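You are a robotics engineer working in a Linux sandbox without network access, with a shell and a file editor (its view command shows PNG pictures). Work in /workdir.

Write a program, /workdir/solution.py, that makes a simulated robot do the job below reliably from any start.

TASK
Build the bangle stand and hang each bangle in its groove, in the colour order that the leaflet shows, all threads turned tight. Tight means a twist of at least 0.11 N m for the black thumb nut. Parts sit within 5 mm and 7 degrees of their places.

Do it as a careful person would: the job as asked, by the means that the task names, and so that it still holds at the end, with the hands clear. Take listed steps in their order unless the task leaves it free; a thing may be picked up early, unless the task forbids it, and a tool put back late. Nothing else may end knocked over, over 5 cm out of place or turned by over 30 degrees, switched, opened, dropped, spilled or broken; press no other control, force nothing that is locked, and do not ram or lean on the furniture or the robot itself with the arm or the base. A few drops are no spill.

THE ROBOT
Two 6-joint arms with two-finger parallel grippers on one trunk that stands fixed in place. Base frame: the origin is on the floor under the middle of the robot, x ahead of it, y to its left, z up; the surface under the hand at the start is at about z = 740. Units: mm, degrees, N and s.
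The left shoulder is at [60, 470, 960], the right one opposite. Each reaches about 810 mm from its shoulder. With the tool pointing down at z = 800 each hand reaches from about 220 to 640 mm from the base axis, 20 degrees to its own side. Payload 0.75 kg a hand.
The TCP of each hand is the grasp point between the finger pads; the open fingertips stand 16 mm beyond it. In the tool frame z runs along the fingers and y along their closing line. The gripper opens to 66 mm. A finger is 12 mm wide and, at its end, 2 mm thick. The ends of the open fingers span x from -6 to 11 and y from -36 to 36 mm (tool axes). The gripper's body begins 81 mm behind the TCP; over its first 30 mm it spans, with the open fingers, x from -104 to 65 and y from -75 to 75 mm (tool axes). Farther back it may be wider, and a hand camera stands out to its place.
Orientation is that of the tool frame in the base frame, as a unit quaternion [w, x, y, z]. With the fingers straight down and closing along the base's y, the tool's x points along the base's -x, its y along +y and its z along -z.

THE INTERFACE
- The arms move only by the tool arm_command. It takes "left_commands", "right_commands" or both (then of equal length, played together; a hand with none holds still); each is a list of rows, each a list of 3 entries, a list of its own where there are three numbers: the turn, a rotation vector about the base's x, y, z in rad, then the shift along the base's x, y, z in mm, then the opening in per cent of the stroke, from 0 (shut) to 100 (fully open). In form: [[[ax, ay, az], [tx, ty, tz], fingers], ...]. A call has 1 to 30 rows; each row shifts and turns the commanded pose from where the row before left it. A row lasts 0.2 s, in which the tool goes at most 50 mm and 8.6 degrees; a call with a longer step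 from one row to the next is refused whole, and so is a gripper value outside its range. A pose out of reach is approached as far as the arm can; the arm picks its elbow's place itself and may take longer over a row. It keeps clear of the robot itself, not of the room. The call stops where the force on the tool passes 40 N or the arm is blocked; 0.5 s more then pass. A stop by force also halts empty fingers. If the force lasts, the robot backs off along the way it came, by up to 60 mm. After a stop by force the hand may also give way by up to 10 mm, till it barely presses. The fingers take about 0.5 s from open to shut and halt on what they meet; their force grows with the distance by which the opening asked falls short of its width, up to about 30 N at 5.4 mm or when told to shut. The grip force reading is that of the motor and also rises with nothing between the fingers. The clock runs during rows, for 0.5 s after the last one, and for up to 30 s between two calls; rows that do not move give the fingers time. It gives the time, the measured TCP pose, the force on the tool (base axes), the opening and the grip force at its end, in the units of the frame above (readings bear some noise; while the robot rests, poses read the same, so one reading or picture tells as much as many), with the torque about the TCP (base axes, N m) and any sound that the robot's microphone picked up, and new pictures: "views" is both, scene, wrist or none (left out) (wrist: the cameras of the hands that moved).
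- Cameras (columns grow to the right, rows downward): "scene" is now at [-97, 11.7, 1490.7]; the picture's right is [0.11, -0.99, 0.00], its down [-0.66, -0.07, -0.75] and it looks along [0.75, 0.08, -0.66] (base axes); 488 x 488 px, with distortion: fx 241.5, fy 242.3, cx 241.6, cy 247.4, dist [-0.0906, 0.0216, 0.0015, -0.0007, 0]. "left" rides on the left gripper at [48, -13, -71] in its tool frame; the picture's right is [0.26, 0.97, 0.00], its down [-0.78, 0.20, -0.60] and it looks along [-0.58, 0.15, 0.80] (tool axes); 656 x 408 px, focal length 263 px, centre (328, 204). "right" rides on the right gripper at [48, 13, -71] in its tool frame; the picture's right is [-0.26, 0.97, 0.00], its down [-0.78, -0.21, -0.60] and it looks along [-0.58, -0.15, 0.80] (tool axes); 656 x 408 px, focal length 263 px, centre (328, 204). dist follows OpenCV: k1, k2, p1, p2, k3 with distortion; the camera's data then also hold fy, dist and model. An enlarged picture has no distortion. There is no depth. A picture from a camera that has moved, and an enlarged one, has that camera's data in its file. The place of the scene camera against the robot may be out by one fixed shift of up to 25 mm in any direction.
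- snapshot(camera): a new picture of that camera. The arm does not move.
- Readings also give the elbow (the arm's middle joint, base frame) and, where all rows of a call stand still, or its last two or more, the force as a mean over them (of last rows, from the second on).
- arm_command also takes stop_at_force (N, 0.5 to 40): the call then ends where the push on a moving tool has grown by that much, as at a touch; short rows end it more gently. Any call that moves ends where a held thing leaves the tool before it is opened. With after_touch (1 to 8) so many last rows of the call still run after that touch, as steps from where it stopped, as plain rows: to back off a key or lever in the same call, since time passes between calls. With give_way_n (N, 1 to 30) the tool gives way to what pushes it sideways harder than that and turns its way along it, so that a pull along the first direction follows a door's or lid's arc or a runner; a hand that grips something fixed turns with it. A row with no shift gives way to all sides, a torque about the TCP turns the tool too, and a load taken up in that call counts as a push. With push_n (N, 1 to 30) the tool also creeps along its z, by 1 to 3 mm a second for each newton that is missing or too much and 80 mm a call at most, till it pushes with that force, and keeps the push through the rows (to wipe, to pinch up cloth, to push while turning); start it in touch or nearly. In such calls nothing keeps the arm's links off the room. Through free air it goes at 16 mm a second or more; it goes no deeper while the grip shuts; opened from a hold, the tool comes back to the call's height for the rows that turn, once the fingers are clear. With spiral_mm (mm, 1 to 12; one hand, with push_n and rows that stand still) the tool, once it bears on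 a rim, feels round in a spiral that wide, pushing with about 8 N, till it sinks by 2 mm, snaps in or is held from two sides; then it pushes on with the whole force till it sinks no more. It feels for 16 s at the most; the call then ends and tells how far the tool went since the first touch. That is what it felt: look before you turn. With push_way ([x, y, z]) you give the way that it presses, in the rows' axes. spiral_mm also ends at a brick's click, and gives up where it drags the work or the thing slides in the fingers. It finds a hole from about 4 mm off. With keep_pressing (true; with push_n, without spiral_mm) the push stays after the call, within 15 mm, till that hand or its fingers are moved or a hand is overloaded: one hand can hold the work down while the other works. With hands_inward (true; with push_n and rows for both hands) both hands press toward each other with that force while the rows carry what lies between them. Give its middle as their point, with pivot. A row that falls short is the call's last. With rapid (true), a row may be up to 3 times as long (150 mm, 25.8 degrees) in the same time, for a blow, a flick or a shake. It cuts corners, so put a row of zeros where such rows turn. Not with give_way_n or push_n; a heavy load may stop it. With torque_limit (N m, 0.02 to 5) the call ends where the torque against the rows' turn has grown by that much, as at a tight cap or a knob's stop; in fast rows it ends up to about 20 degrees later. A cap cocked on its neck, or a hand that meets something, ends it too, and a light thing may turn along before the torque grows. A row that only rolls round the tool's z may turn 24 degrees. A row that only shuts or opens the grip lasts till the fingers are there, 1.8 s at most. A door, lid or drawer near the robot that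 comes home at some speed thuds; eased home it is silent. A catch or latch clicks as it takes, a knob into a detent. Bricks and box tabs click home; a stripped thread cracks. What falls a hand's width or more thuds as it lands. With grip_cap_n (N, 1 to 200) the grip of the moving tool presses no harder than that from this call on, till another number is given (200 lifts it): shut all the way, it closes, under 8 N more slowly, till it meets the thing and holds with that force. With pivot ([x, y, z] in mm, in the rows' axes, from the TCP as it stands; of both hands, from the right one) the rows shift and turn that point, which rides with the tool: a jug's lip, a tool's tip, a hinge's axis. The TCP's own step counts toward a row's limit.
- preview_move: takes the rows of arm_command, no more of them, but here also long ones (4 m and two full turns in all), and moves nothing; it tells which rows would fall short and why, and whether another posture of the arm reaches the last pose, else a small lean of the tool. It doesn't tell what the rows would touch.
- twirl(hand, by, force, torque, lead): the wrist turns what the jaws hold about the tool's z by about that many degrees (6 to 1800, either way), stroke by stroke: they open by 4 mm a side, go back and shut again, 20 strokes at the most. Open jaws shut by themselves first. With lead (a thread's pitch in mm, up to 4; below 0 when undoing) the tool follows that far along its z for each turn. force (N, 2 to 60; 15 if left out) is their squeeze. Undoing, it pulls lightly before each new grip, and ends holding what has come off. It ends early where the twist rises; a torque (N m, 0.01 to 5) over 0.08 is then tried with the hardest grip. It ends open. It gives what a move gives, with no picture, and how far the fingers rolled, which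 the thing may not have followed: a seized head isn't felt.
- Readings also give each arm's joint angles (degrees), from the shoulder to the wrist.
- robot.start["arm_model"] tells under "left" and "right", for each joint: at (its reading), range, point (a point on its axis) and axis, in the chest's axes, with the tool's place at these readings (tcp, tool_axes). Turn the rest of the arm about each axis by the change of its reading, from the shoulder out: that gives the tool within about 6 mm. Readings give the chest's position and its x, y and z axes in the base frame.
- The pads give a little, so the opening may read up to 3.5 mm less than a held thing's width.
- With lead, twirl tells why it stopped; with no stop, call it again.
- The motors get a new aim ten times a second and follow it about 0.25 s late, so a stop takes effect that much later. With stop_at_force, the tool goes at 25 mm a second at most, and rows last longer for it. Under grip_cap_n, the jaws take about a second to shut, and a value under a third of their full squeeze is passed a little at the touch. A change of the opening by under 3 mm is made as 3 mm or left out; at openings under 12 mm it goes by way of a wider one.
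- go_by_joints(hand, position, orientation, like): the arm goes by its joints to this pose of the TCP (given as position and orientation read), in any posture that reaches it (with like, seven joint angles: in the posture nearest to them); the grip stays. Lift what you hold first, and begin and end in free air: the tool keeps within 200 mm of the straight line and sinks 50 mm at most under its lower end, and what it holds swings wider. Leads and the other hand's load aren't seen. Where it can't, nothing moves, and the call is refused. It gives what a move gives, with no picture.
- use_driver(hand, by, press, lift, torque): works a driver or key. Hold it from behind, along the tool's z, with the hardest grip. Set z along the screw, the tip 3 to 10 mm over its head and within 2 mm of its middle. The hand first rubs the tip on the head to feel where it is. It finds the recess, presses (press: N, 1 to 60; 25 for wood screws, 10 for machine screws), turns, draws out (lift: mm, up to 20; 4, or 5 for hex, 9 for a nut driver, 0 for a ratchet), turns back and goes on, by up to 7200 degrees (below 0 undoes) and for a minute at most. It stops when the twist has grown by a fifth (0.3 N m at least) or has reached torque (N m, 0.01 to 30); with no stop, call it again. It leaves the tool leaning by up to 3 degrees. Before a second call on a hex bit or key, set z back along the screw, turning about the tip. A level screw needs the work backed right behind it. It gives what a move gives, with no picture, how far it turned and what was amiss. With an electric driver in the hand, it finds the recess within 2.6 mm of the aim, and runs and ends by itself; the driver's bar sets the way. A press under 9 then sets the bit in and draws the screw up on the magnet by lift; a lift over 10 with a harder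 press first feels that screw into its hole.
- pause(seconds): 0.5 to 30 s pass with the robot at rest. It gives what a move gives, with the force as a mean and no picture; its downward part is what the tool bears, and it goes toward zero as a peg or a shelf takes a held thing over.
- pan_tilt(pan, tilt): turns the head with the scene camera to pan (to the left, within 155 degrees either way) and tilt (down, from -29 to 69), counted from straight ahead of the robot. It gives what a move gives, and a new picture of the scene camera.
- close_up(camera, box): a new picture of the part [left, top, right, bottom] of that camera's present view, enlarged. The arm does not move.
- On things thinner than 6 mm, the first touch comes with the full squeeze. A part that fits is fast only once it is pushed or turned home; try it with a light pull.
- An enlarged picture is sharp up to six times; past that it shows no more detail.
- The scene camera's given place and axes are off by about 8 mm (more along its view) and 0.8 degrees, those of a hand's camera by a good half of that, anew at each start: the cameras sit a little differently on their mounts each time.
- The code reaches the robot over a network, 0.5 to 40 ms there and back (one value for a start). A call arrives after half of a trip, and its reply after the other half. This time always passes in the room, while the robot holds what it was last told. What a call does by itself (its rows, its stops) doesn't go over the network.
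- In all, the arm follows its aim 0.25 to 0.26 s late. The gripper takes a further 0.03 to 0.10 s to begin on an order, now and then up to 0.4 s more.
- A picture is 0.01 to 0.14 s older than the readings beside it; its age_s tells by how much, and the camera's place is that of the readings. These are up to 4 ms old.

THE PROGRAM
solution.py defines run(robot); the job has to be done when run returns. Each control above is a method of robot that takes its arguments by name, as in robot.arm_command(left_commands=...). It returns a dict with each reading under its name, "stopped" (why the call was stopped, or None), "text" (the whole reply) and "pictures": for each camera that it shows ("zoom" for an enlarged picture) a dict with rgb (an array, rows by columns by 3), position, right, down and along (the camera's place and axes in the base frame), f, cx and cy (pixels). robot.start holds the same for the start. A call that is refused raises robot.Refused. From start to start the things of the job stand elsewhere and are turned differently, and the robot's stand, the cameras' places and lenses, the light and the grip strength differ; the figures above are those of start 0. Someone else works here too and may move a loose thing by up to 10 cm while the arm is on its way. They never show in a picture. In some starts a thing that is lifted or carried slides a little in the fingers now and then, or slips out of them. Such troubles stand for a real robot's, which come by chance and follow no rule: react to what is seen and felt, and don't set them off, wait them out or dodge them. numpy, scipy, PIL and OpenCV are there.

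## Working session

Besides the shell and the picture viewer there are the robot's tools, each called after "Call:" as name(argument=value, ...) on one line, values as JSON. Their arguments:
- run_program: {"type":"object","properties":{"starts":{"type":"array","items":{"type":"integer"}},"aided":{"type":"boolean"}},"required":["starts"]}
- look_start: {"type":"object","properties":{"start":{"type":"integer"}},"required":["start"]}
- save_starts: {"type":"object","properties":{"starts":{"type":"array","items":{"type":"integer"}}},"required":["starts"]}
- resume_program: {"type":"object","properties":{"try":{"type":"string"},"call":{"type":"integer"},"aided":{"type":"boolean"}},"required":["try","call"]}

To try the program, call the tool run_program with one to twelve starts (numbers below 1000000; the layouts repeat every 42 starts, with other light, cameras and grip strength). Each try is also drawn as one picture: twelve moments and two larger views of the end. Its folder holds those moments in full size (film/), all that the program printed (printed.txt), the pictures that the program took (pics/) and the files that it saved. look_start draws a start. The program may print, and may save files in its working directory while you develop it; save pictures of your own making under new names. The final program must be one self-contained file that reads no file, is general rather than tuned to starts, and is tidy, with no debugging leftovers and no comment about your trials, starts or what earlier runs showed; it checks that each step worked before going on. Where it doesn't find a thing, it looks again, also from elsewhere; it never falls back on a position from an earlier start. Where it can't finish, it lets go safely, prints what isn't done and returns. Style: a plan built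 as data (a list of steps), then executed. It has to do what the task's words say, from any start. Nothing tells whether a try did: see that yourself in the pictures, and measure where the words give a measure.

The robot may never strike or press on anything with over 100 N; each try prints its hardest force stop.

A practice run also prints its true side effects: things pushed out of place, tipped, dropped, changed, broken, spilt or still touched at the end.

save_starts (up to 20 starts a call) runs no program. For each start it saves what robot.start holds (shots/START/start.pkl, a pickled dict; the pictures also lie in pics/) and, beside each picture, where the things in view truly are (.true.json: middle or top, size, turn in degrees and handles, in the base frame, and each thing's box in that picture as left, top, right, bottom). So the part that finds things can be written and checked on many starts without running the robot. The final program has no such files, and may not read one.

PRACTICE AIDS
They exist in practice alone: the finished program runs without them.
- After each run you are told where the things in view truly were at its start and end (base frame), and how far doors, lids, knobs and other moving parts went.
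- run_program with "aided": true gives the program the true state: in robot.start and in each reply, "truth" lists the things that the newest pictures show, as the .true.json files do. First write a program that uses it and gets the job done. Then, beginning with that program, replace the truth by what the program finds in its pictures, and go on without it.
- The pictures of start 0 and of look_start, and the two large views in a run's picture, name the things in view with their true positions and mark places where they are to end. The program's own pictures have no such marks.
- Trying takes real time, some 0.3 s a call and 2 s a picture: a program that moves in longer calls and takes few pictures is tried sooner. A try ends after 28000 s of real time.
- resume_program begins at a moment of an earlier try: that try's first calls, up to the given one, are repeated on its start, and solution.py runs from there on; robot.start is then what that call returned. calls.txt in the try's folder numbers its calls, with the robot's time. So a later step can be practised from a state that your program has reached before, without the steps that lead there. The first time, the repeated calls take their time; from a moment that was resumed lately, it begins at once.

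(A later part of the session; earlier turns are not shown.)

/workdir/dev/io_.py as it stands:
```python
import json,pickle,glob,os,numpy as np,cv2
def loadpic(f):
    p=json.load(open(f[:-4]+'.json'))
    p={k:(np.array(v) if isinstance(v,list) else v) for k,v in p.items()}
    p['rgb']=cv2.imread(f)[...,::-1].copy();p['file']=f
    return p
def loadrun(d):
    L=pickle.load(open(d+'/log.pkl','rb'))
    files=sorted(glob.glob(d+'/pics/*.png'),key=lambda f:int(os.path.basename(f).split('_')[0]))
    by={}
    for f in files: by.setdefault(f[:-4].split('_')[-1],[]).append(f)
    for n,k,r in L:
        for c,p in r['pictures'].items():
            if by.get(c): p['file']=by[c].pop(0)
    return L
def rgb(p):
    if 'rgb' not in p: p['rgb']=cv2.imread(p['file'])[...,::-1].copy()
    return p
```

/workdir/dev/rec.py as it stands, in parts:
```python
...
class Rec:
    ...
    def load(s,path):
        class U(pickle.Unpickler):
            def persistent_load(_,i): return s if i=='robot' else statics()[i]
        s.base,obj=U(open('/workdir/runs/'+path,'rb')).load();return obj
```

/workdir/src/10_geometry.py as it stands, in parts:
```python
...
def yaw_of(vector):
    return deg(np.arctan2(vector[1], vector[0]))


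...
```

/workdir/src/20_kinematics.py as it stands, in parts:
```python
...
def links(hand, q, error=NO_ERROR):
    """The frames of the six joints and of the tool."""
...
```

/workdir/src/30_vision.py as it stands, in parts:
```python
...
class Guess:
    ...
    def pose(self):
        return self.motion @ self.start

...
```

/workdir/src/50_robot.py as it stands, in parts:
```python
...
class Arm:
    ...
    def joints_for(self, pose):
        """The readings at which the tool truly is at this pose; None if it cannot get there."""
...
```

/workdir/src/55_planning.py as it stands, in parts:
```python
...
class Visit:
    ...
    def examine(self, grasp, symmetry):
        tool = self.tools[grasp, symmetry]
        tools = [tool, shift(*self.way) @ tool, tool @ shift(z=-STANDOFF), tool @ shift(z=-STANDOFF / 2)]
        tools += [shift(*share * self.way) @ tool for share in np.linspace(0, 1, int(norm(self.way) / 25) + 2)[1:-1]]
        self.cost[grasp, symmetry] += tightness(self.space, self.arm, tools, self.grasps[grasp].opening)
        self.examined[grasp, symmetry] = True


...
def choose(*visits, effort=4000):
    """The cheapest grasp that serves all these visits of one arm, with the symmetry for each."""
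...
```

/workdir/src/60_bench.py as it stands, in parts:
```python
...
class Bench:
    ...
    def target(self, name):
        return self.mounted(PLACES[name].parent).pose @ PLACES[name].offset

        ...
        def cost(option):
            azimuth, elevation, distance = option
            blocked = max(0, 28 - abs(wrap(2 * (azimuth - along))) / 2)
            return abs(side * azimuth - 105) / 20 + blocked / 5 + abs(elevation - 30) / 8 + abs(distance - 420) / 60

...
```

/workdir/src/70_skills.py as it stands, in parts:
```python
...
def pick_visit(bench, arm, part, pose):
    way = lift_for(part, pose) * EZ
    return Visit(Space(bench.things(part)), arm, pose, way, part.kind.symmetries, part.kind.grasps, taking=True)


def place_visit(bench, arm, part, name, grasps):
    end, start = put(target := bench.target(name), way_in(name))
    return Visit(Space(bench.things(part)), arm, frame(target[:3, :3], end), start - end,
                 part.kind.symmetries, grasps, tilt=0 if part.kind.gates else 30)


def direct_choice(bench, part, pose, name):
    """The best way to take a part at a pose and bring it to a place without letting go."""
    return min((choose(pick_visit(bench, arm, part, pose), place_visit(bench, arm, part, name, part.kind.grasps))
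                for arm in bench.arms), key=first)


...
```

```bash
cd /workdir; cat dev/rec.py | head -60; cat > dev/t_nutpos.py <<'EOF'
from rp import *
import glob,re,pickle
seen={}
for d in sorted(glob.glob('/workdir/runs/0*_start*'),reverse=True):
    n=d.split('/')[-1];lay=int(n.split('start')[1])%42
    if lay in seen: continue
    try:
        class R0: start={};Refused=Exception
        from rec import Rec
        b=Rec(R0()).load(n+'/mark_5.pkl')
        tr=[p for s,p in b.fixtures if len(s.corners)==8 and abs(s.corners[:,0].max()-130.5)<1][1]
        out=[]
        for p in b.parts:
            if p.name=='nut':
                if p.pose is None: out.append(None);continue
                l=inv(tr)@p.pose;out.append((int(l[0,3]),int(l[1,3]),int(p.pose[2,3]),'U' if l[2,2]>.7 else 'D' if l[2,2]<-.7 else 'R%d'%(yaw_of(l[:3,2]))))
        seen[lay]=n;print(lay,n,tr[:2,3].round(),round(yaw_of(tr[:3,0])),out)
    except Exception as e: pass
print(len(seen))
EOF
/tmp/py t_nutpos.py
```

```text
import pickle,numpy as np,io
def statics():
    import lib
    out={}
    def walk(n,o,d):
        if type(o).__name__ in('Shape','Kind'):
            out[n]=o
            if type(o).__name__=='Kind': walk(n+'.shape',o.shape,d)
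        elif isinstance(o,dict) and d<2:
            for k,v in o.items(): walk(f'{n}[{k}]',v,d+1)
    for n,o in vars(lib).items():
        if n.isupper(): walk(n,o,0)
    return out
class Rec:
    "logs every call"
    def __init__(s,robot):
        s._r=robot;s.log=[('start',{},s._strip(robot.start))];s.start=robot.start;s.Refused=robot.Refused;s.base=0
    def _strip(s,r):
        o={k:v for k,v in r.items() if k!='pictures'}
        o['pictures']={c:{k:v for k,v in p.items() if k!='rgb'} for c,p in r.get('pictures',{}).items()}
        return o
    def __getattr__(s,n):
        f=getattr(s._r,n)
        def g(**k):
            r=f(**k);s.log.append((n,k,s._strip(r)));return r
        return g
    def save(s): pickle.dump(s.log,open('log.pkl','wb'))
    def calls(s): return s.base+len(s.log)-1
    def mark(s,name,obj):
        names={id(o):n for n,o in statics().items()}
        class P(pickle.Pickler):
            def persistent_id(_,o): return 'robot' if o is s else names.get(id(o))
        P(open(f'mark_{name}.pkl','wb')).dump((s.calls(),obj))
    def load(s,path):
        class U(pickle.Unpickler):
            def persistent_load(_,i): return s if i=='robot' else statics()[i]
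        s.base,obj=U(open('/workdir/runs/'+path,'rb')).load();return obj
27 042_start279 [ 527. -324.] 4 [(150, 38, 749, 'U'), (108, 11, 757, 'U'), (82, 497, 759, 'R-167')]
15 042_start267 [ 573. -340.] -3 [(92, 47, 757, 'U'), (101, 106, 757, 'U'), (65, -62, 755, 'U')]
11 042_start263 [ 581. -272.] -3 [(-49, -125, 751, 'R139'), (94, -124, 748, 'U'), (69, 45, 755, 'U')]
10 042_start262 [ 506. -376.] 0 [(142, -9, 750, 'R0'), (95, 44, 756, 'U'), (96, 87, 756, 'U')]
6 042_start258 [ 600. -304.] 0 [(145, -12, 749, 'U'), (-107, -127, 750, 'R-88'), (-68, 122, 748, 'U')]
5 042_start257 [ 477. -250.] -6 [(-8, -150, 748, 'U'), (123, 11, 757, 'U'), (70, 45, 757, 'U')]
3 042_start255 [ 482. -238.] -2 [(164, -10, 744, 'D'), (97, 3, 757, 'U'), (96, 45, 756, 'U')]
1 042_start253 [ 440. -288.] 0 [(40, 119, 748, 'U'), (97, 48, 757, 'U'), (68, -121, 747, 'U')]
41 041_start251 [ 425. -214.] -2 [(142, 7, 750, 'R-6'), (116, -137, 749, 'U'), (83, 99, 756, 'U')]
24 041_start234 [ 490. -346.] 0 [(147, 84, 750, 'R1'), (162, 145, 747, 'U'), (82, 29, 756, 'U')]
23 041_start233 [ 446. -333.] 7 [(82, 44, 756, 'U'), (54, 121, 750, 'R173'), (131, 123, 749, 'R-84')]
22 041_start232 [ 540. -262.] 0 [(143, 50, 750, 'R1'), (142, -33, 750, 'R0'), (67, 2, 757, 'U')]
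21 041_start231 [ 480. -220.] -4 [(148, 29, 750, 'R0'), (162, -97, 747, 'U'), (78, 21, 756, 'U')]
18 041_start228 [ 420. -372.] 0 [(73, 90, 757, 'U'), (122, 81, 756, 'U'), (71, -129, 747, 'U')]
13 041_start223 [ 448. -284.] 0 [(149, -33, 750, 'R-6'), (113, 58, 757, 'U'), (120, 120, 750, 'R-60')]
39 037_start207 [ 408. -257.] 7 [(185, 5, 748, 'U'), (122, 88, 757, 'U'), (141, -94, 747, 'U')]
38 037_start206 [ 474. -306.] -3 [(149, 21, 750, 'R1'), (86, 107, 756, 'U'), (148, -99, 747, 'U')]
37 037_start205 [ 476. -231.] 6 [(144, 90, 749, 'R3'), (94, 88, 757, 'U'), (66, -55, 757, 'U')]
36 037_start204 [ 521. -382.] 7 [(161, 26, 747, 'U'), (102, 101, 757, 'U'), (66, -107, 757, 'U')]
35 037_start203 [ 528. -222.] 1 [(145, 29, 747, 'U'), (71, 76, 755, 'U'), (141, -116, 749, 'U')]
34 037_start202 [ 485. -276.] 3 [(151, 60, 747, 'U'), (68, -105, 757, 'U'), (66, -62, 755, 'U')]
33 037_start201 [ 484. -292.] -6 [(85, 7, 757, 'U'), (96, 45, 757, 'U'), (-88, 119, 749, 'R-65')]
32 037_start200 [ 420. -264.] 0 [(128, 119, 749, 'U'), (96, 3, 756, 'U'), (70, 98, 757, 'U')]
0 030_start168 [ 418. -214.] 9 [(30, 116, 744, 'D'), (135, 100, 749, 'U'), (96, 3, 757, 'U')]
9 030_start135 [ 499. -278.] -2 [(-8, 135, 749, 'U'), (115, 122, 749, 'U'), (6, -56, 758, 'R-88')]
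8 030_start134 [ 458. -177.] 4 [(-20, -130, 747, 'U'), (135, 84, 749, 'U'), (75, 101, 756, 'U')]
4 030_start130 [ 497. -224.] 2 [(24, 124, 748, 'U'), (135, -25, 749, 'U'), (95, 88, 757, 'U')]
27
```

```bash
cd /workdir; cat > dev/nutlib.py <<'EOF'
import os;os.environ['OMP_NUM_THREADS']=os.environ['OPENBLAS_NUM_THREADS']='1'
from rp import *
from rec import Rec
import glob,re,pickle,time,copy
class R0: start={};Refused=Exception
def marks(step=5):
    seen={}
    for d in sorted(glob.glob('/workdir/runs/0*_start*'),reverse=True):
        n=d.split('/')[-1];lay=int(n.split('start')[1])%42
        if lay in seen: continue
        try: b=Rec(R0()).load(n+f'/mark_{step}.pkl');seen[lay]=b
        except Exception: pass
    return seen
def build(b):
    b.fixtures=[(s if len(s.corners)!=8 or abs(s.corners[:,0].max()-130.5)>1 else TRAY,p) for s,p in b.fixtures]
    for p in b.parts: p.kind=KINDS[p.name];p.shape=p.kind.shape
    for a in b.arms: a.failures=[];a.load=None;a.q=a.end=a.joints_for(PARK[a.hand]);a.reading=links(a.hand,a.q)[-1]
    for name,pl in PLACES.items():
        if pl.part=='nut': break
        p=next(p for p in b.parts if p.name==pl.part and not p.place);p.pose,p.place=b.target(name),name
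    return b
def tray(b): return [p for s,p in b.fixtures if s is TRAY][1]
def desc(b,p):
    l=inv(tray(b))@p.pose;return (int(l[0,3]),int(l[1,3]),'U' if l[2,2]>.7 else 'D' if l[2,2]<-.7 else 'R%d'%(yaw_of(l[:3,2])))
EOF
cat > dev/t_nut.py <<'EOF'
from nutlib import *
for lay,b in marks().items():
    build(b);out=[]
    for p in b.parts:
        if p.name=='nut' and p.pose is not None:
            others=[q for q in b.parts if q.name=='nut' and q is not p]
            t=time.time();c=direct_choice(b,p,p.pose,'top nut');pk=min(choose(pick_visit(b,a,p,p.pose)).cost for a in b.arms)
            a=b.arms[1];d=norm((p.pose[:3,3]-a.shoulder)[:2])
            out.append(f'{desc(b,p)} d{d:.0f} {pk:.0f}/{c.cost:.0f}')
    print(lay,tray(b)[:2,3].round(),'|'.join(out),flush=True)
EOF
/tmp/py t_nut.py | tr -d "',"
```

```text
27 [ 527. -324.] (150 38 U) d658 2/5|(108 11 U) d610 2/5|(82 497 R-167) d856 1/3
15 [ 573. -340.] (92 47 U) d640 3/7|(101 106 U) d671 3/4|(65 -62 U) d582 3/inf
11 [ 581. -272.] (-49 -125 R139) d453 1/10|(94 -124 U) d593 2/7|(69 45 U) d627 6/inf
10 [ 506. -376.] (142 -9 R0) d586 0/11|(95 44 U) d553 1/4|(96 87 U) d566 1/4
6 [ 600. -304.] (145 -12 U) d700 inf/inf|(-107 -127 R-88) d434 0/4|(-68 122 U) d549 2/inf
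5 [ 477. -250.] (-8 -150 U) d372 0/7|(123 11 U) d559 1/6|(70 45 U) d533 0/9
3 [ 482. -238.] (164 -10 D) d632 inf/inf|(97 3 U) d577 1/9|(96 45 U) d597 2/10
1 [ 440. -288.] (40 119 U) d544 2/inf|(97 48 U) d555 1/9|(68 -121 U) d472 1/10
41 [ 425. -214.] (142 7 R-6) d581 1/8|(116 -137 U) d496 0/10|(83 99 U) d589 1/11
24 [ 490. -346.] (147 84 R1) d622 1/inf|(162 145 U) d661 4/4|(82 29 U) d542 0/3
23 [ 446. -333.] (82 44 U) d503 0/7|(54 121 R173) d505 2/9|(131 123 R-84) d576 1/5
22 [ 540. -262.] (143 50 R1) d688 8/inf|(142 -33 R0) d659 2/inf|(67 2 U) d599 3/inf
21 [ 480. -220.] (148 29 R0) d641 2/inf|(162 -97 U) d601 2/inf|(78 21 U) d577 2/inf
18 [ 420. -372.] (73 90 U) d458 1/1|(122 81 U) d499 0/1|(71 -129 U) d410 1/1
13 [ 448. -284.] (149 -33 R-6) d577 1/inf|(113 58 U) d579 1/6|(120 120 R-60) d617 19/inf
39 [ 408. -257.] (185 5 U) d584 1/6|(122 88 U) d561 0/5|(141 -94 U) d516 1/11
38 [ 474. -306.] (149 21 R1) d575 0/10|(86 107 U) d556 1/3|(148 -99 U) d543 1/4
37 [ 476. -231.] (144 90 R3) d651 3/inf|(94 88 U) d606 1/8|(66 -55 U) d526 0/12
36 [ 521. -382.] (161 26 U) d649 4/5|(102 101 U) d603 1/3|(66 -107 U) d553 1/9
35 [ 528. -222.] (145 29 U) d696 10/inf|(71 76 U) d652 9/inf|(141 -116 U) d647 3/19
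34 [ 485. -276.] (151 60 U) d634 3/8|(68 -105 U) d512 0/5|(66 -62 U) d517 1/9
33 [ 484. -292.] (85 7 U) d540 0/6|(96 45 U) d568 1/6|(-88 119 R-65) d467 7/23
32 [ 420. -264.] (128 119 U) d572 1/3|(96 3 U) d485 0/4|(70 98 U) d512 0/3
0 [ 418. -214.] (30 116 D) d524 inf/inf|(135 100 U) d605 1/11|(96 3 U) d528 0/7
9 [ 499. -278.] (-8 135 U) d540 0/inf|(115 122 U) d634 6/15|(6 -56 R-88) d459 inf/inf
8 [ 458. -177.] (-20 -130 U) d419 1/8|(135 84 U) d651 8/15|(75 101 U) d609 2/12
4 [ 497. -224.] (24 124 U) d581 2/inf|(135 -25 U) d605 7/inf|(95 88 U) d618 2/8
```

```bash
cd /workdir; cat > dev/t_nut2.py <<'EOF'
from nutlib import *
M=marks()
def feas(v,idx):
    s=''
    for g in idx:
        ok=False
        for k in np.argsort(v.cost[g])[:45]:
            if v.cost[g,k]==np.inf: break
            if not v.examined[g,k]: v.examine(g,k)
            if v.cost[g,k]<np.inf: ok=True;break
        s+=('%x'%min(15,int(v.cost[g,k]))) if ok else '.'
    return s
T=list(range(-140,141,5));idx=[3*T.index(t) for t in range(-60,61,5)]
print(' '*22,''.join(str(abs(t)//10) if t%10==0 else ' ' for t in range(-60,61,5)))
for lay in map(int,sys.argv[1:]):
    b=build(M[lay]);F=b.foot.pose;print(lay,'foot',F[:2,3].round(),round(yaw_of(F[:3,0])))
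    nuts=[p for p in b.parts if p.name=='nut' and p.pose is not None]
    for name in('top nut','low nut'):
        print(f'{name:22}',*[feas(place_visit(b,a,nuts[0],name,nuts[0].kind.grasps),idx) for a in b.arms[::-1]])
    for p in nuts: print(f'{str(desc(b,p)):22}',feas(pick_visit(b,b.arms[1],p,p.pose),idx))
EOF
/tmp/py t_nut2.py 21 22 6 11 15 1 4
```

```text
                       6 5 4 3 2 1 0 1 2 3 4 5 6
21 foot [443.  52.] 42
top nut                45.....................54 21111111113...31000011112
low nut                421111111113.310000011122 f883214100013100000124a22
(148, 29, 'R0')        .........................
(162, -97, 'U')        ....76433423.d32234678b..
(78, 21, 'U')          ...ea75342422574225a69...
22 foot [483.   6.] 50
top nut                44.....................43 211111124.......321011112
low nut                211111100012.200000011122 f832121124......2101224f5
(143, 50, 'R1')        .........................
(142, -33, 'R0')       .........................
(67, 2, 'U')           ........6446.323f........
6 foot [462. -30.] 88
top nut                2221224...........3211112 21111011113...31000011112
low nut                2211111000001000000011122 ..a5................55a..
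(145, -12, 'U')        .........................
(-107, -127, 'R-88')   1........................
(-68, 122, 'U')        ..........32334..........
11 foot [445.   4.] 86
top nut                22234...............32112 2111100000001000000011112
low nut                2832110000012000000011122 f882264533.....212f1224f5
(-49, -125, 'R139')    .........................
(94, -124, 'U')        ...f43a87655.333333344b..
(69, 45, 'U')          ........56.....8f........
15 foot [418. -58.] 87
top nut                22121123.........32111112 2111100000124200000011112
low nut                2211104000000000000011122 ..933885.........5f334a..
(92, 47, 'U')          ......6223.....6ee47f....
(101, 106, 'U')        .....564..........334....
(65, -62, 'U')         ..........52427..........
1 foot [388.  15.] 64
top nut                22235...............43222 2111100000001000000011122
low nut                3232110000001000000011122 ..8327741012310002d111122
(40, 119, 'U')         ..........f447e4.........
(97, 48, 'U')          ...f5732110111001124ff...
(68, -121, 'U')        .....a432131d46f689a.....
4 foot [404.  42.] 72
top nut                22235................3222 2111100000001000000011122
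low nut                5232110000001000000011122 .88226752012410002d012422
(24, 124, 'U')         .........3f8787..........
(135, -25, 'U')        ..............ff.........
(95, 88, 'U')          ....6557223...34935f9eb..
```

```bash
cd /workdir; cat dev/t_drop.py; cat dev/ed.py; cat dev/lib.py; cat src/25_solids.py | sed -n 120,201p
```

```text
"planning only: can a dropped part be brought to its place"
from t_plan2 import *
import lib
fam=sys.argv[1];rng=np.random.default_rng(1)
for seed in map(int,sys.argv[2:]):
    m,b,n=setup(seed);res=[]
    for name,pl in PLACES.items():
        part=next(p for p in b.parts if p.name==pl.part and not p.place)
        if name.endswith(fam):
            home=part.pose
            for rep in range(1 if fam=='bangle' else 3):
                for _ in range(200):
                    s=rng.uniform();spot=home[:3,3]*s+(1-s)*b.target(name)[:3,3]+rng.normal(0,50,3);spot[2]=b.ground(spot)
                    rest=part.kind.rests[0 if fam in('roll','nut') else 1][0];pose=level(spot,rng.uniform(0,360))@shift(*-put(rest,part.shape.middle)[:2])@rest
                    C=put(pose,part.shape.corners)
                    if C[:,0].min()>b.edge[0,3] and all(b.ground(c)==spot[2] for c in C) and Space([t for t in b.things(part) if t[0] not in(TRAY,FOOT)]).gap(part.shape,pose,False)>.5: break
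                part.pose=pose;hist=[]
                for k in range(3):
                    c,_,ch,goal=best_move(b,part,name)
                    if ch.arm: hist.append(f'{c:.0f}'+('s' if goal!=name else ''));break
                    lib.take=lambda *a:True
                    lib.put_down=lambda b,a,p:setattr(part,'pose',p)
                    try: detour(b,[part],name);hist.append('d')
                    except Trouble: hist.append('X%s%s'%(put(inv(b.foot.pose),spot).round().astype(int).tolist(),'P' if any(choose(pick_visit(b,a,part,part.pose)).arm for a in b.arms) else ''));break
                res.append(name.split()[0][:3]+':'+''.join(hist))
        part.pose,part.place=b.target(name),name
    print(seed,b.foot.pose[:2,3].round(),round(yaw_of(b.foot.pose[:3,0])),' '.join(res),flush=True)
"dev: sub(file-prefix, old, new)"
import glob
def sub(f,old,new,n=1):
    p=glob.glob(f'/workdir/src/{f}*')[0] if f[0].isdigit() else '/workdir/dev/'+f;s=open(p).read()
    assert s.count(old)>=1 and (n==0 or s.count(old)==n),(f,old[:60],s.count(old));open(p,'w').write(s.replace(old,new))
def between(f,a,b,new):
    p=glob.glob(f'/workdir/src/{f}*')[0];s=open(p).read();i=s.index(a);j=s.index(b,i+1) if b else len(s);open(p,'w').write(s[:i]+new+s[j:])
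"dev: the library as a module"
import glob
import os
for _f in sorted(glob.glob('/workdir/src/*.py')):
  if os.path.basename(_f)<os.environ.get('UPTO','99'): exec(compile(open(_f).read(),_f,'exec'))
np.set_printoptions(precision=2,suppress=True,linewidth=170)
def draw(view,items=(),fit=None,sc=1,others=()):
    im=cv2.resize(np.clip(view.image,0,255).astype(np.uint8)[...,::-1],None,fx=sc,fy=sc,interpolation=cv2.INTER_CUBIC)
    def dot(u,c):
        u=(u+.5)*sc-.5
        if np.abs(u).max()<5000: cv2.circle(im,(int(round(u[0]*8)),int(round(u[1]*8))),5,c,-1,cv2.LINE_AA,3)
    for shape,pose in items:
        for sk in shape.skins:
            for r in visible_edges(shape,sk,pose,view,others,0): dot(view.project(put(pose,r[:3])),(0,0,255))
        if not shape.skins:
            for p in shape.points: dot(view.project(put(pose,p)),(255,0,0))
    return im
def montage(ims,n,out='/tmp/m.png',sc=1):
    H=max(i.shape[0] for i in ims);W=max(i.shape[1] for i in ims);o=np.zeros(((len(ims)+n-1)//n*H,n*W,3),np.uint8)
    for k,i in enumerate(ims): o[k//n*H:k//n*H+i.shape[0],k%n*W:k%n*W+i.shape[1]]=i
    cv2.imwrite(out,o if sc==1 else cv2.resize(o,None,fx=sc,fy=sc,interpolation=cv2.INTER_AREA))
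def grid(view,pose,half,step,tick=5,gain=1.):
    c,ok=view.plan(pose,half,step);im=np.ascontiguousarray(np.clip(c*ok[...,None]*gain,0,255).astype(np.uint8)[...,::-1])
    ov=im.copy()
    for x in np.arange(-(half[0]//tick)*tick,half[0],tick):
        u=int(round((x+half[0])/step));cv2.line(ov,(u,0),(u,im.shape[0]),(0,255,0) if x else (0,0,255),1)
        if x%(2*tick)==0:cv2.putText(im,'%d'%x,(u+1,10),0,.35,(255,255,255),1)
    for y in np.arange(-(half[1]//tick)*tick,half[1],tick):
        u=int(round((y+half[1])/step));cv2.line(ov,(0,u),(im.shape[1],u),(0,255,0) if y else (0,0,255),1)
        if y%(2*tick)==0:cv2.putText(im,'%d'%y,(0,u-1),0,.35,(255,255,255),1)
    return cv2.addWeighted(im,.75,ov,.25,0)
def tri(*pairs):
    A=np.zeros((3,3));b=np.zeros(3)
    for v,u in pairs:
        d=unit(v.rays(u));P=np.eye(3)-np.outer(d,d);A+=P;b+=P@v.eye
    return np.linalg.solve(A,b)
def truth(s):
    import json
    return json.load(open(glob.glob(f'/workdir/shots/{s%42}/pics/*scene*.true.json')[0]))['things']
            line = stations(self.low * self.axis, self.high * self.axis, self.step)
            for side in (-1, 1):
                out = spin(self.index, side * np.arccos(self.radius / norm(toward))) @ unit(toward)
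                rows.append(edge_rows(line + self.radius * out, self.axis, out, OUTLINE))
        rows = np.vstack(rows)
        return rows[~self.hides(rows[:, :3], eye)] if self.bore else rows

    def hides(self, points, ends, grow=-0.15):
        both, way = np.array([self.axis, -self.axis]).T, ends - points
        enter, leave = slab(points @ both, way @ both, np.array([self.high, -self.low]) + grow)
        start, way = self.flat(points), self.flat(way)
        square = np.maximum((way ** 2).sum(-1), 1e-9)
        middle = -(start * way).sum(-1) / square
        nearest = norm(start + middle[..., None] * way, axis=-1)
        outer, inner = (np.sqrt(np.maximum(r ** 2 - nearest ** 2, 0) / square)
                        for r in (self.radius + grow, max(self.bore - grow, 0) * (self.bore > 0)))
        enter, leave = np.maximum(enter, middle - outer), np.minimum(leave, middle + outer)
        return (leave > enter) & ((enter < middle - inner) | (leave > middle + inner))

    def gap(self, points):
        along, out = points @ self.axis, norm(self.flat(points), axis=-1)
        return np.max([along - self.high, self.low - along, out - self.radius,
                       self.bore - out if self.bore else out - self.radius], axis=0)

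    def mask(self, project, size):
        mask = convex_mask(project(self.corners), size)
        if self.bore:
            front, back = (convex_mask(project(self.bore * self.spokes(self.step) + z * self.axis), size)
                           for z in (self.low, self.high))
            mask &= 1 - (front & back)
        return mask


def hole_lips(centre, width, step=3.0):
    rows = []
    for (along, across), side in product(((EX, EY), (EY, EX)), (-1, 1)):
        middle = np.array(centre) + side * across * width / 2
        rows.append(edge_rows(stations(middle - 0.4 * width * along, middle + 0.4 * width * along, step),
                              along, -side * across, LIP))
    return np.vstack(rows)


# Solids of one material. hue is the colour direction in which it stands out, if it has one;
# marks gives further edges for a place of the eye; stroke is the width of the dark print on it;
# rim is a looser test of its material, for the pixels just inside an edge.
Skin = namedtuple("Skin", "solids material hue marks stroke rim", defaults=(None, None, 0.0, None))


class Shape:
    """A body made of skins. hull is a plainer form of it, by which it hides and touches other things."""

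    def __init__(self, *skins, hull=None):
        self.skins = skins
        self.solids = [solid for skin in skins for solid in skin.solids] or hull
        self.hull = hull or self.solids
        self.corners = np.vstack([solid.corners for solid in self.hull])
        self.middle = (self.corners.min(0) + self.corners.max(0)) / 2
        self.radius = norm(self.corners - self.middle, axis=1).max()

    @cached_property
    def points(self):
        return np.vstack([solid.points for solid in self.solids])

    def edges(self, skin, eye):
        """The edges of one skin that the body itself does not hide."""
        groups = [solid.edges(eye) for solid in skin.solids]
        rows = np.vstack(groups)
        points, keep = rows[:, :3] + 0.4 * unit(eye - rows[:, :3]), np.ones(len(rows), bool)
        for solid in self.solids:
            own = np.repeat([solid is owner for owner in skin.solids], [len(group) for group in groups])
            keep &= own | ~solid.hides(points, eye)
        return np.vstack([rows[keep]] + ([skin.marks(eye)] if skin.marks else []))

    def hides(self, points, ends, grow=-0.15):
        return np.any([solid.hides(points, ends, grow) for solid in self.hull], axis=0)

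    def gap(self, points):
        return min(solid.gap(points).min() for solid in self.hull)


def mask_of(solids, pose, project, size):
    return np.bitwise_or.reduce([solid.mask(lambda points: project(put(pose, points)), size) for solid in solids])
```

```bash
cd /workdir; grep -n "Space(\|\.gap(\|tightness(" src/*.py | grep -v "^src/25" | cut -c1-170; cat src/57_sliding.py | sed -n 1,148p
```

```text
src/55_planning.py:22:        gaps = [other.gap(put(back, corners)) for other, back in self.broad] + [low[2] - TABLE, low[1] - WALL_Y] * room
src/55_planning.py:23:        return min([shape.gap(put(inv(pose), close)) if len(close) else ROOMY, ROOMY, *gaps])
src/55_planning.py:64:    ends = [(np.array([space.gap(*body) for body in moving_bodies(arm, q)]), arm.links_at(q)[-1]) for q in (arm.q, end)]
src/55_planning.py:73:            worst = max(worst, (np.minimum(needs, margin) - [space.gap(*body) for body in bodies]).max())
src/55_planning.py:103:def tightness(space, arm, tools, opening):
src/55_planning.py:109:            gap = min(gap, space.gap(shape, tool))
src/55_planning.py:114:    if not all(arm.allows(q, 4) and space.gap(*arm.bodies(q)[2]) > 15 for q in joints):
src/55_planning.py:140:        self.cost[grasp, symmetry] += tightness(self.space, self.arm, tools, self.grasps[grasp].opening)
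src/57_sliding.py:34:    space = Space([(FOOT, stand)] + built)
src/57_sliding.py:40:            if min(space.gap(body, tool) - least for tool in tools
src/60_bench.py:79:        return Space(self.things(*without) + self.other(arm).bodies())
src/60_bench.py:83:        return arm.allows(end) and route(Space(self.things()), arm, end, 20.0) is not None
src/60_bench.py:90:        roomy = min(Space(other.bodies()).gap(*body, False) for body in moving_bodies(arm, end)) > 35
src/60_bench.py:108:            if arm.allows(q, 6) and min(space.gap(*body) for body in moving_bodies(arm, q)) > 30:
src/60_bench.py:215:        return bool(part.place) or all(shape.gap(put(inv(place), middle)) > 1 for shape, place in self.things(part))
src/70_skills.py:80:            if arm.allows(q, 8) and min(space.gap(*body) for body in moving_bodies(arm, q)) >= ROOMY:
src/70_skills.py:156:            if tightness(Space(bench.things(bench.foot)), arm, [tool, tool @ shift(z=-STANDOFF)], grasp.opening) < np.inf:
src/70_skills.py:172:    return Visit(Space(bench.things(part)), arm, pose, way, part.kind.symmetries, part.kind.grasps, taking=True)
src/70_skills.py:177:    return Visit(Space(bench.things(part)), arm, frame(target[:3, :3], end), start - end,
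src/70_skills.py:208:    space, trays = Space(bench.things(part)), [pose[1, 3] for shape, pose in bench.fixtures if shape is TRAY]
src/70_skills.py:219:            if (corners[:, 0].min() > bench.edge[0, 3] + 15 and space.gap(part.shape, shift(z=14) @ pose) > 13
src/70_skills.py:256:        choice = choose(Visit(Space(bench.things()), arm, shift(z=1) @ pose, 30 * EZ, part.kind.symmetries, [grasp]),
src/70_skills.py:444:    space, options = Space(bench.things(nut)), [(np.inf,)]
src/70_skills.py:451:        costs = np.array([cost if cost == np.inf else cost + tightness(space, arm, pair @ shift(z=-3), NUT_OPENING)
src/70_skills.py:542:        if not arm.load and bench.fixtures and bench.space(arm).gap(*arm.bodies()[0]) < 8:


class TopView:
    """Maps of the table: how high things stand around a spot, and how far the nearest one is."""

    STEP, CORNER, SIZE = 2.0, np.array([100.0, -700.0]), (450, 700)

    def __init__(self, things):
        heights = np.full(self.SIZE[::-1], TABLE, np.float32)
        for shape, pose in things:
            for solid in shape.hull:
                top = put(pose, solid.corners)[:, 2].max()
                heights[(mask_of([solid], pose, self.pixels, self.SIZE) > 0) & (heights < top)] = top
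        bare = heights == TABLE
        self.room = self.STEP * (ndimage.distance_transform_edt(bare) - ndimage.distance_transform_edt(~bare))
        self.heights = cv2.dilate(heights, cv2.getStructuringElement(cv2.MORPH_ELLIPSE, (25, 25)))

    def pixels(self, points):
        return (points[..., :2] - self.CORNER) / self.STEP

    def at(self, layer, points):
        index = np.clip(self.pixels(points) + 0.5, 0, np.subtract(self.SIZE, 1)).astype(int)
        return layer[index[..., 1], index[..., 0]]


@lru_cache(maxsize=None)
def ways_to_hold(name):
    """The ways to hold a part that the stand leaves room for, in the foot's frame.

    Each has the cost of its slant, the wrist's two places, and the outline of what comes as low as the robot's deck.
    """
    kind, stand, ways = KINDS[PLACES[name].part], shift(z=FOOT_TOP), {}
    built = [(KINDS[PLACES[other].part].shape, stand @ on_foot(other)) for other in takewhile(name.__ne__, PLACES)]
    space = Space([(FOOT, stand)] + built)
    for grasp, symmetry in product(kind.grasps, kind.symmetries):
        tools = stand @ on_foot(name) @ np.array([shift(*point) for point in way_in(name)]) @ symmetry @ grasp.pose
        slant, wrists = angle_between(tools[0, :3, 2], -EZ), (tools @ shift(z=-HAND))[:, :3, 3] - FOOT_TOP * EZ
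        key = *(wrists[0] / 25).round(), tools[0, 2, 0] > 0
        if grasp.cost == 0 and slant < 62 and key not in ways:
            if min(space.gap(body, tool) - least for tool in tools
                   for body, least in ((PALM["left"], 8), (fingers(grasp.opening), 2))) > 0:
                hand = put(tools[1] @ shift(z=-STANDOFF / 2), HAND_POINTS["right"])
                low = np.vstack([on_foot(name)[:3, 3], hand[hand[:, 2] < DECK[1] + 35]])
                outline = cv2.convexHull(np.float32(low[:, :2]), returnPoints=False).ravel()
                ways[key] = (slant / 35) ** 2, wrists, low[outline]
    return list(ways.values())


class FootMap:
    """The poses that the foot can be slid to, on a grid of x, y and yaw through its present pose."""

    GRID, HERE, STEP = (35, 41, 65), (26, 20, 32), np.array([10, 10, 7.5])
    STROKE_COST, STROKES = 2.0, 3

    def __init__(self, bench):
        self.bench, self.top, pose = bench, TopView(bench.things(bench.foot)), bench.foot.pose
        self.origin = np.r_[pose[:2, 3], yaw_of(pose[:3, 0])] - self.HERE * self.STEP
        self.cells = np.indices(self.GRID).reshape(3, -1).T
        self.cells = self.cells[self.top.at(self.top.room, self.spots([0, 0, 0]))[:, 0] > FOOT_HALF[1] - 15]
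        corners = FOOT.corners[4:]
        rim = np.vstack([np.linspace(a, b, 16, endpoint=False) for a, b in zip(corners, np.roll(corners, 1, 0))])
        room = self.top.at(self.top.room, self.spots(rim)).min(1)
        inset = put(inv(bench.edge), self.spots(corners))[..., 0].min(1)
        steps = np.abs(self.cells - self.HERE).max(1)
        free = ((room >= np.minimum(11, room[steps.argmin()] + 2 * steps - 3))
                & (inset >= min(-12, inset[steps.argmin()] - 1)))
        self.cells, self.room, self.inset = self.cells[free], room[free], inset[free]

    def spots(self, points, chosen=slice(None)):
        """Where points of the foot are, at each of its poses."""
        x, y, yaw = (self.origin + self.cells[chosen] * self.STEP).T[..., None]
        u, v, w = np.reshape(points, (-1, 3)).T
        cos, sin = np.cos(rad(yaw)), np.sin(rad(yaw))
        return np.stack([x + cos * u - sin * v, y + sin * u + cos * v, FOOT_TOP + w + 0 * x], -1)

    def spread_out(self, values, rest):
        out = np.full(self.GRID, rest)
        out[tuple(self.cells.T)] = values
        return out

    def awkwardness(self):
        """For each pose, how hard it is to build the stand there."""
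        cost = (np.maximum(22 - self.room, 0) / 8) ** 2 + (np.maximum(8 - self.inset, 0) / 12) ** 2
        cost += 0.02 * norm(self.cells - self.HERE, axis=1)
        tall = TopView([(shape, pose) for shape, pose in self.bench.fixtures if shape in (RACK, LEAFLET)])
        for name, place in PLACES.items():
            if place.part == "nut":
                wrist = self.spots(on_foot(name)[:3, 3] + (HAND + 25) * EZ)[:, 0]
                reach = np.min([norm(wrist - arm.shoulder, axis=1) for arm in self.bench.arms], axis=0)
                cost += (np.maximum(reach - 560, 0) / 25) ** 2
                continue
            arm = self.bench.arm_near(next(part for part in self.bench.parts if part.name == place.part).seen)
            deck = arm.deck_edge()
            ways = [slant + reach_cost(arm, self.spots(wrists)).max(1)
                    + (np.maximum(deck + 30 - self.spots(low)[..., 0].min(1), 0) / 5) ** 2
                    for slant, wrists, low in ways_to_hold(name)]
            cost += 0.4 * np.min(ways, axis=0).clip(None, 25)
            point = put(on_foot(name), way_in(name)[1])
            if "bangle" in name and point[2] < 80:
                cost += 0.5 * (np.maximum(60 - tall.at(tall.room, self.spots(point))[:, 0], 0) / 15) ** 2
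        return self.spread_out(cost, np.inf)

    def regions(self, arm, grasp):
        """The connected sets of poses in which an arm can hold the foot with a grasp, and those with room to spare."""
        wrist, point, ahead = np.moveaxis(self.spots(put(grasp.pose, [-HAND * EZ, [0, 0, 0], -EX])), 1, 0)
        outward, reach = unit((wrist - arm.shoulder) * [1, 1, 0]), norm(wrist - arm.shoulder, axis=1)
        facing = (unit((ahead - point) * [1, 1, 0]) * outward).sum(1)
        good = (reach < LONGEST_REACH - 14) & (facing > -0.82) & (((wrist - point) * outward).sum(1) < 0.3 * HAND)
        palm = put(grasp.pose, PALM[arm.hand].points)
        palm = self.spots(palm[np.unique((palm / 36).round(), axis=0, return_index=True)[1]], good)
        good[good] = (palm[..., 2] > self.top.at(self.top.heights, palm) + 8).all(1)
        labels, _ = ndimage.label(self.spread_out(good, False), np.ones((3, 3, 3)))
        return labels, self.spread_out(good & (reach < LONGEST_REACH - 26) & (facing > -0.72) & (self.room > 13), False)

    def strokes(self, gain):
        """The first strokes of the plans that gain at least this much over leaving the foot be, best first."""
        value = self.awkwardness()
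        present = value[self.HERE] - gain
        options = [(arm, grasp, *self.regions(arm, grasp)) for arm in self.bench.arms for grasp in self.bench.foot.kind.grasps]
        for _ in range(self.STROKES - 1):
            later = value.copy()
            for _, grasp, labels, roomy in options:
                least = np.full(labels.max() + 1, np.inf)
                np.minimum.at(least, labels[roomy], later[roomy])
                value[roomy] = np.minimum(value[roomy], least[labels[roomy]] + self.STROKE_COST + grasp.cost)
        distance = norm(np.moveaxis(np.indices(self.GRID), 0, -1) - self.HERE, axis=-1)
        plans = []
        for arm, grasp, labels, roomy in options:
            region = (labels == labels[self.HERE]) & (labels > 0)
            costs = np.where(region & (distance > 1.5), value + 0.01 * distance + 0.3 * ~roomy, np.inf)
            goal = np.unravel_index(costs.argmin(), self.GRID)
            plans.append((costs[goal] + self.STROKE_COST + grasp.cost, arm, grasp, region, goal))
        return [plan[1:] for plan in sorted(plans, key=first) if plan[0] < present]

    def path(self, region, goal):
        """The foot's poses on the way to a goal, keeping away from things."""
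        toll = np.where(region, self.spread_out(1 + (np.maximum(30 - self.room, 0) / 8) ** 2, np.inf), np.inf)
        value = np.full(self.GRID, np.inf)
        value[goal] = 0
        for _ in range(sum(self.GRID)):
            value, before = np.minimum(value, ndimage.minimum_filter(value, 3) + toll), value
            if value[self.HERE] < np.inf and (value == before)[value <= value[self.HERE]].all():
                break
        cells = [np.array(self.HERE)]
        while 0 < value[tuple(cells[-1])] < np.inf:
            around = np.clip(cells[-1] + np.indices((3, 3, 3)).reshape(3, -1).T - 1, 0, np.subtract(self.GRID, 1))
            cells.append(around[(value[tuple(around.T)] + 0.1 * norm(around - goal, axis=1)).argmin()])
        return [level([x, y, FOOT_TOP], yaw) for x, y, yaw in self.origin + np.array(cells[1:]) * self.STEP]
```

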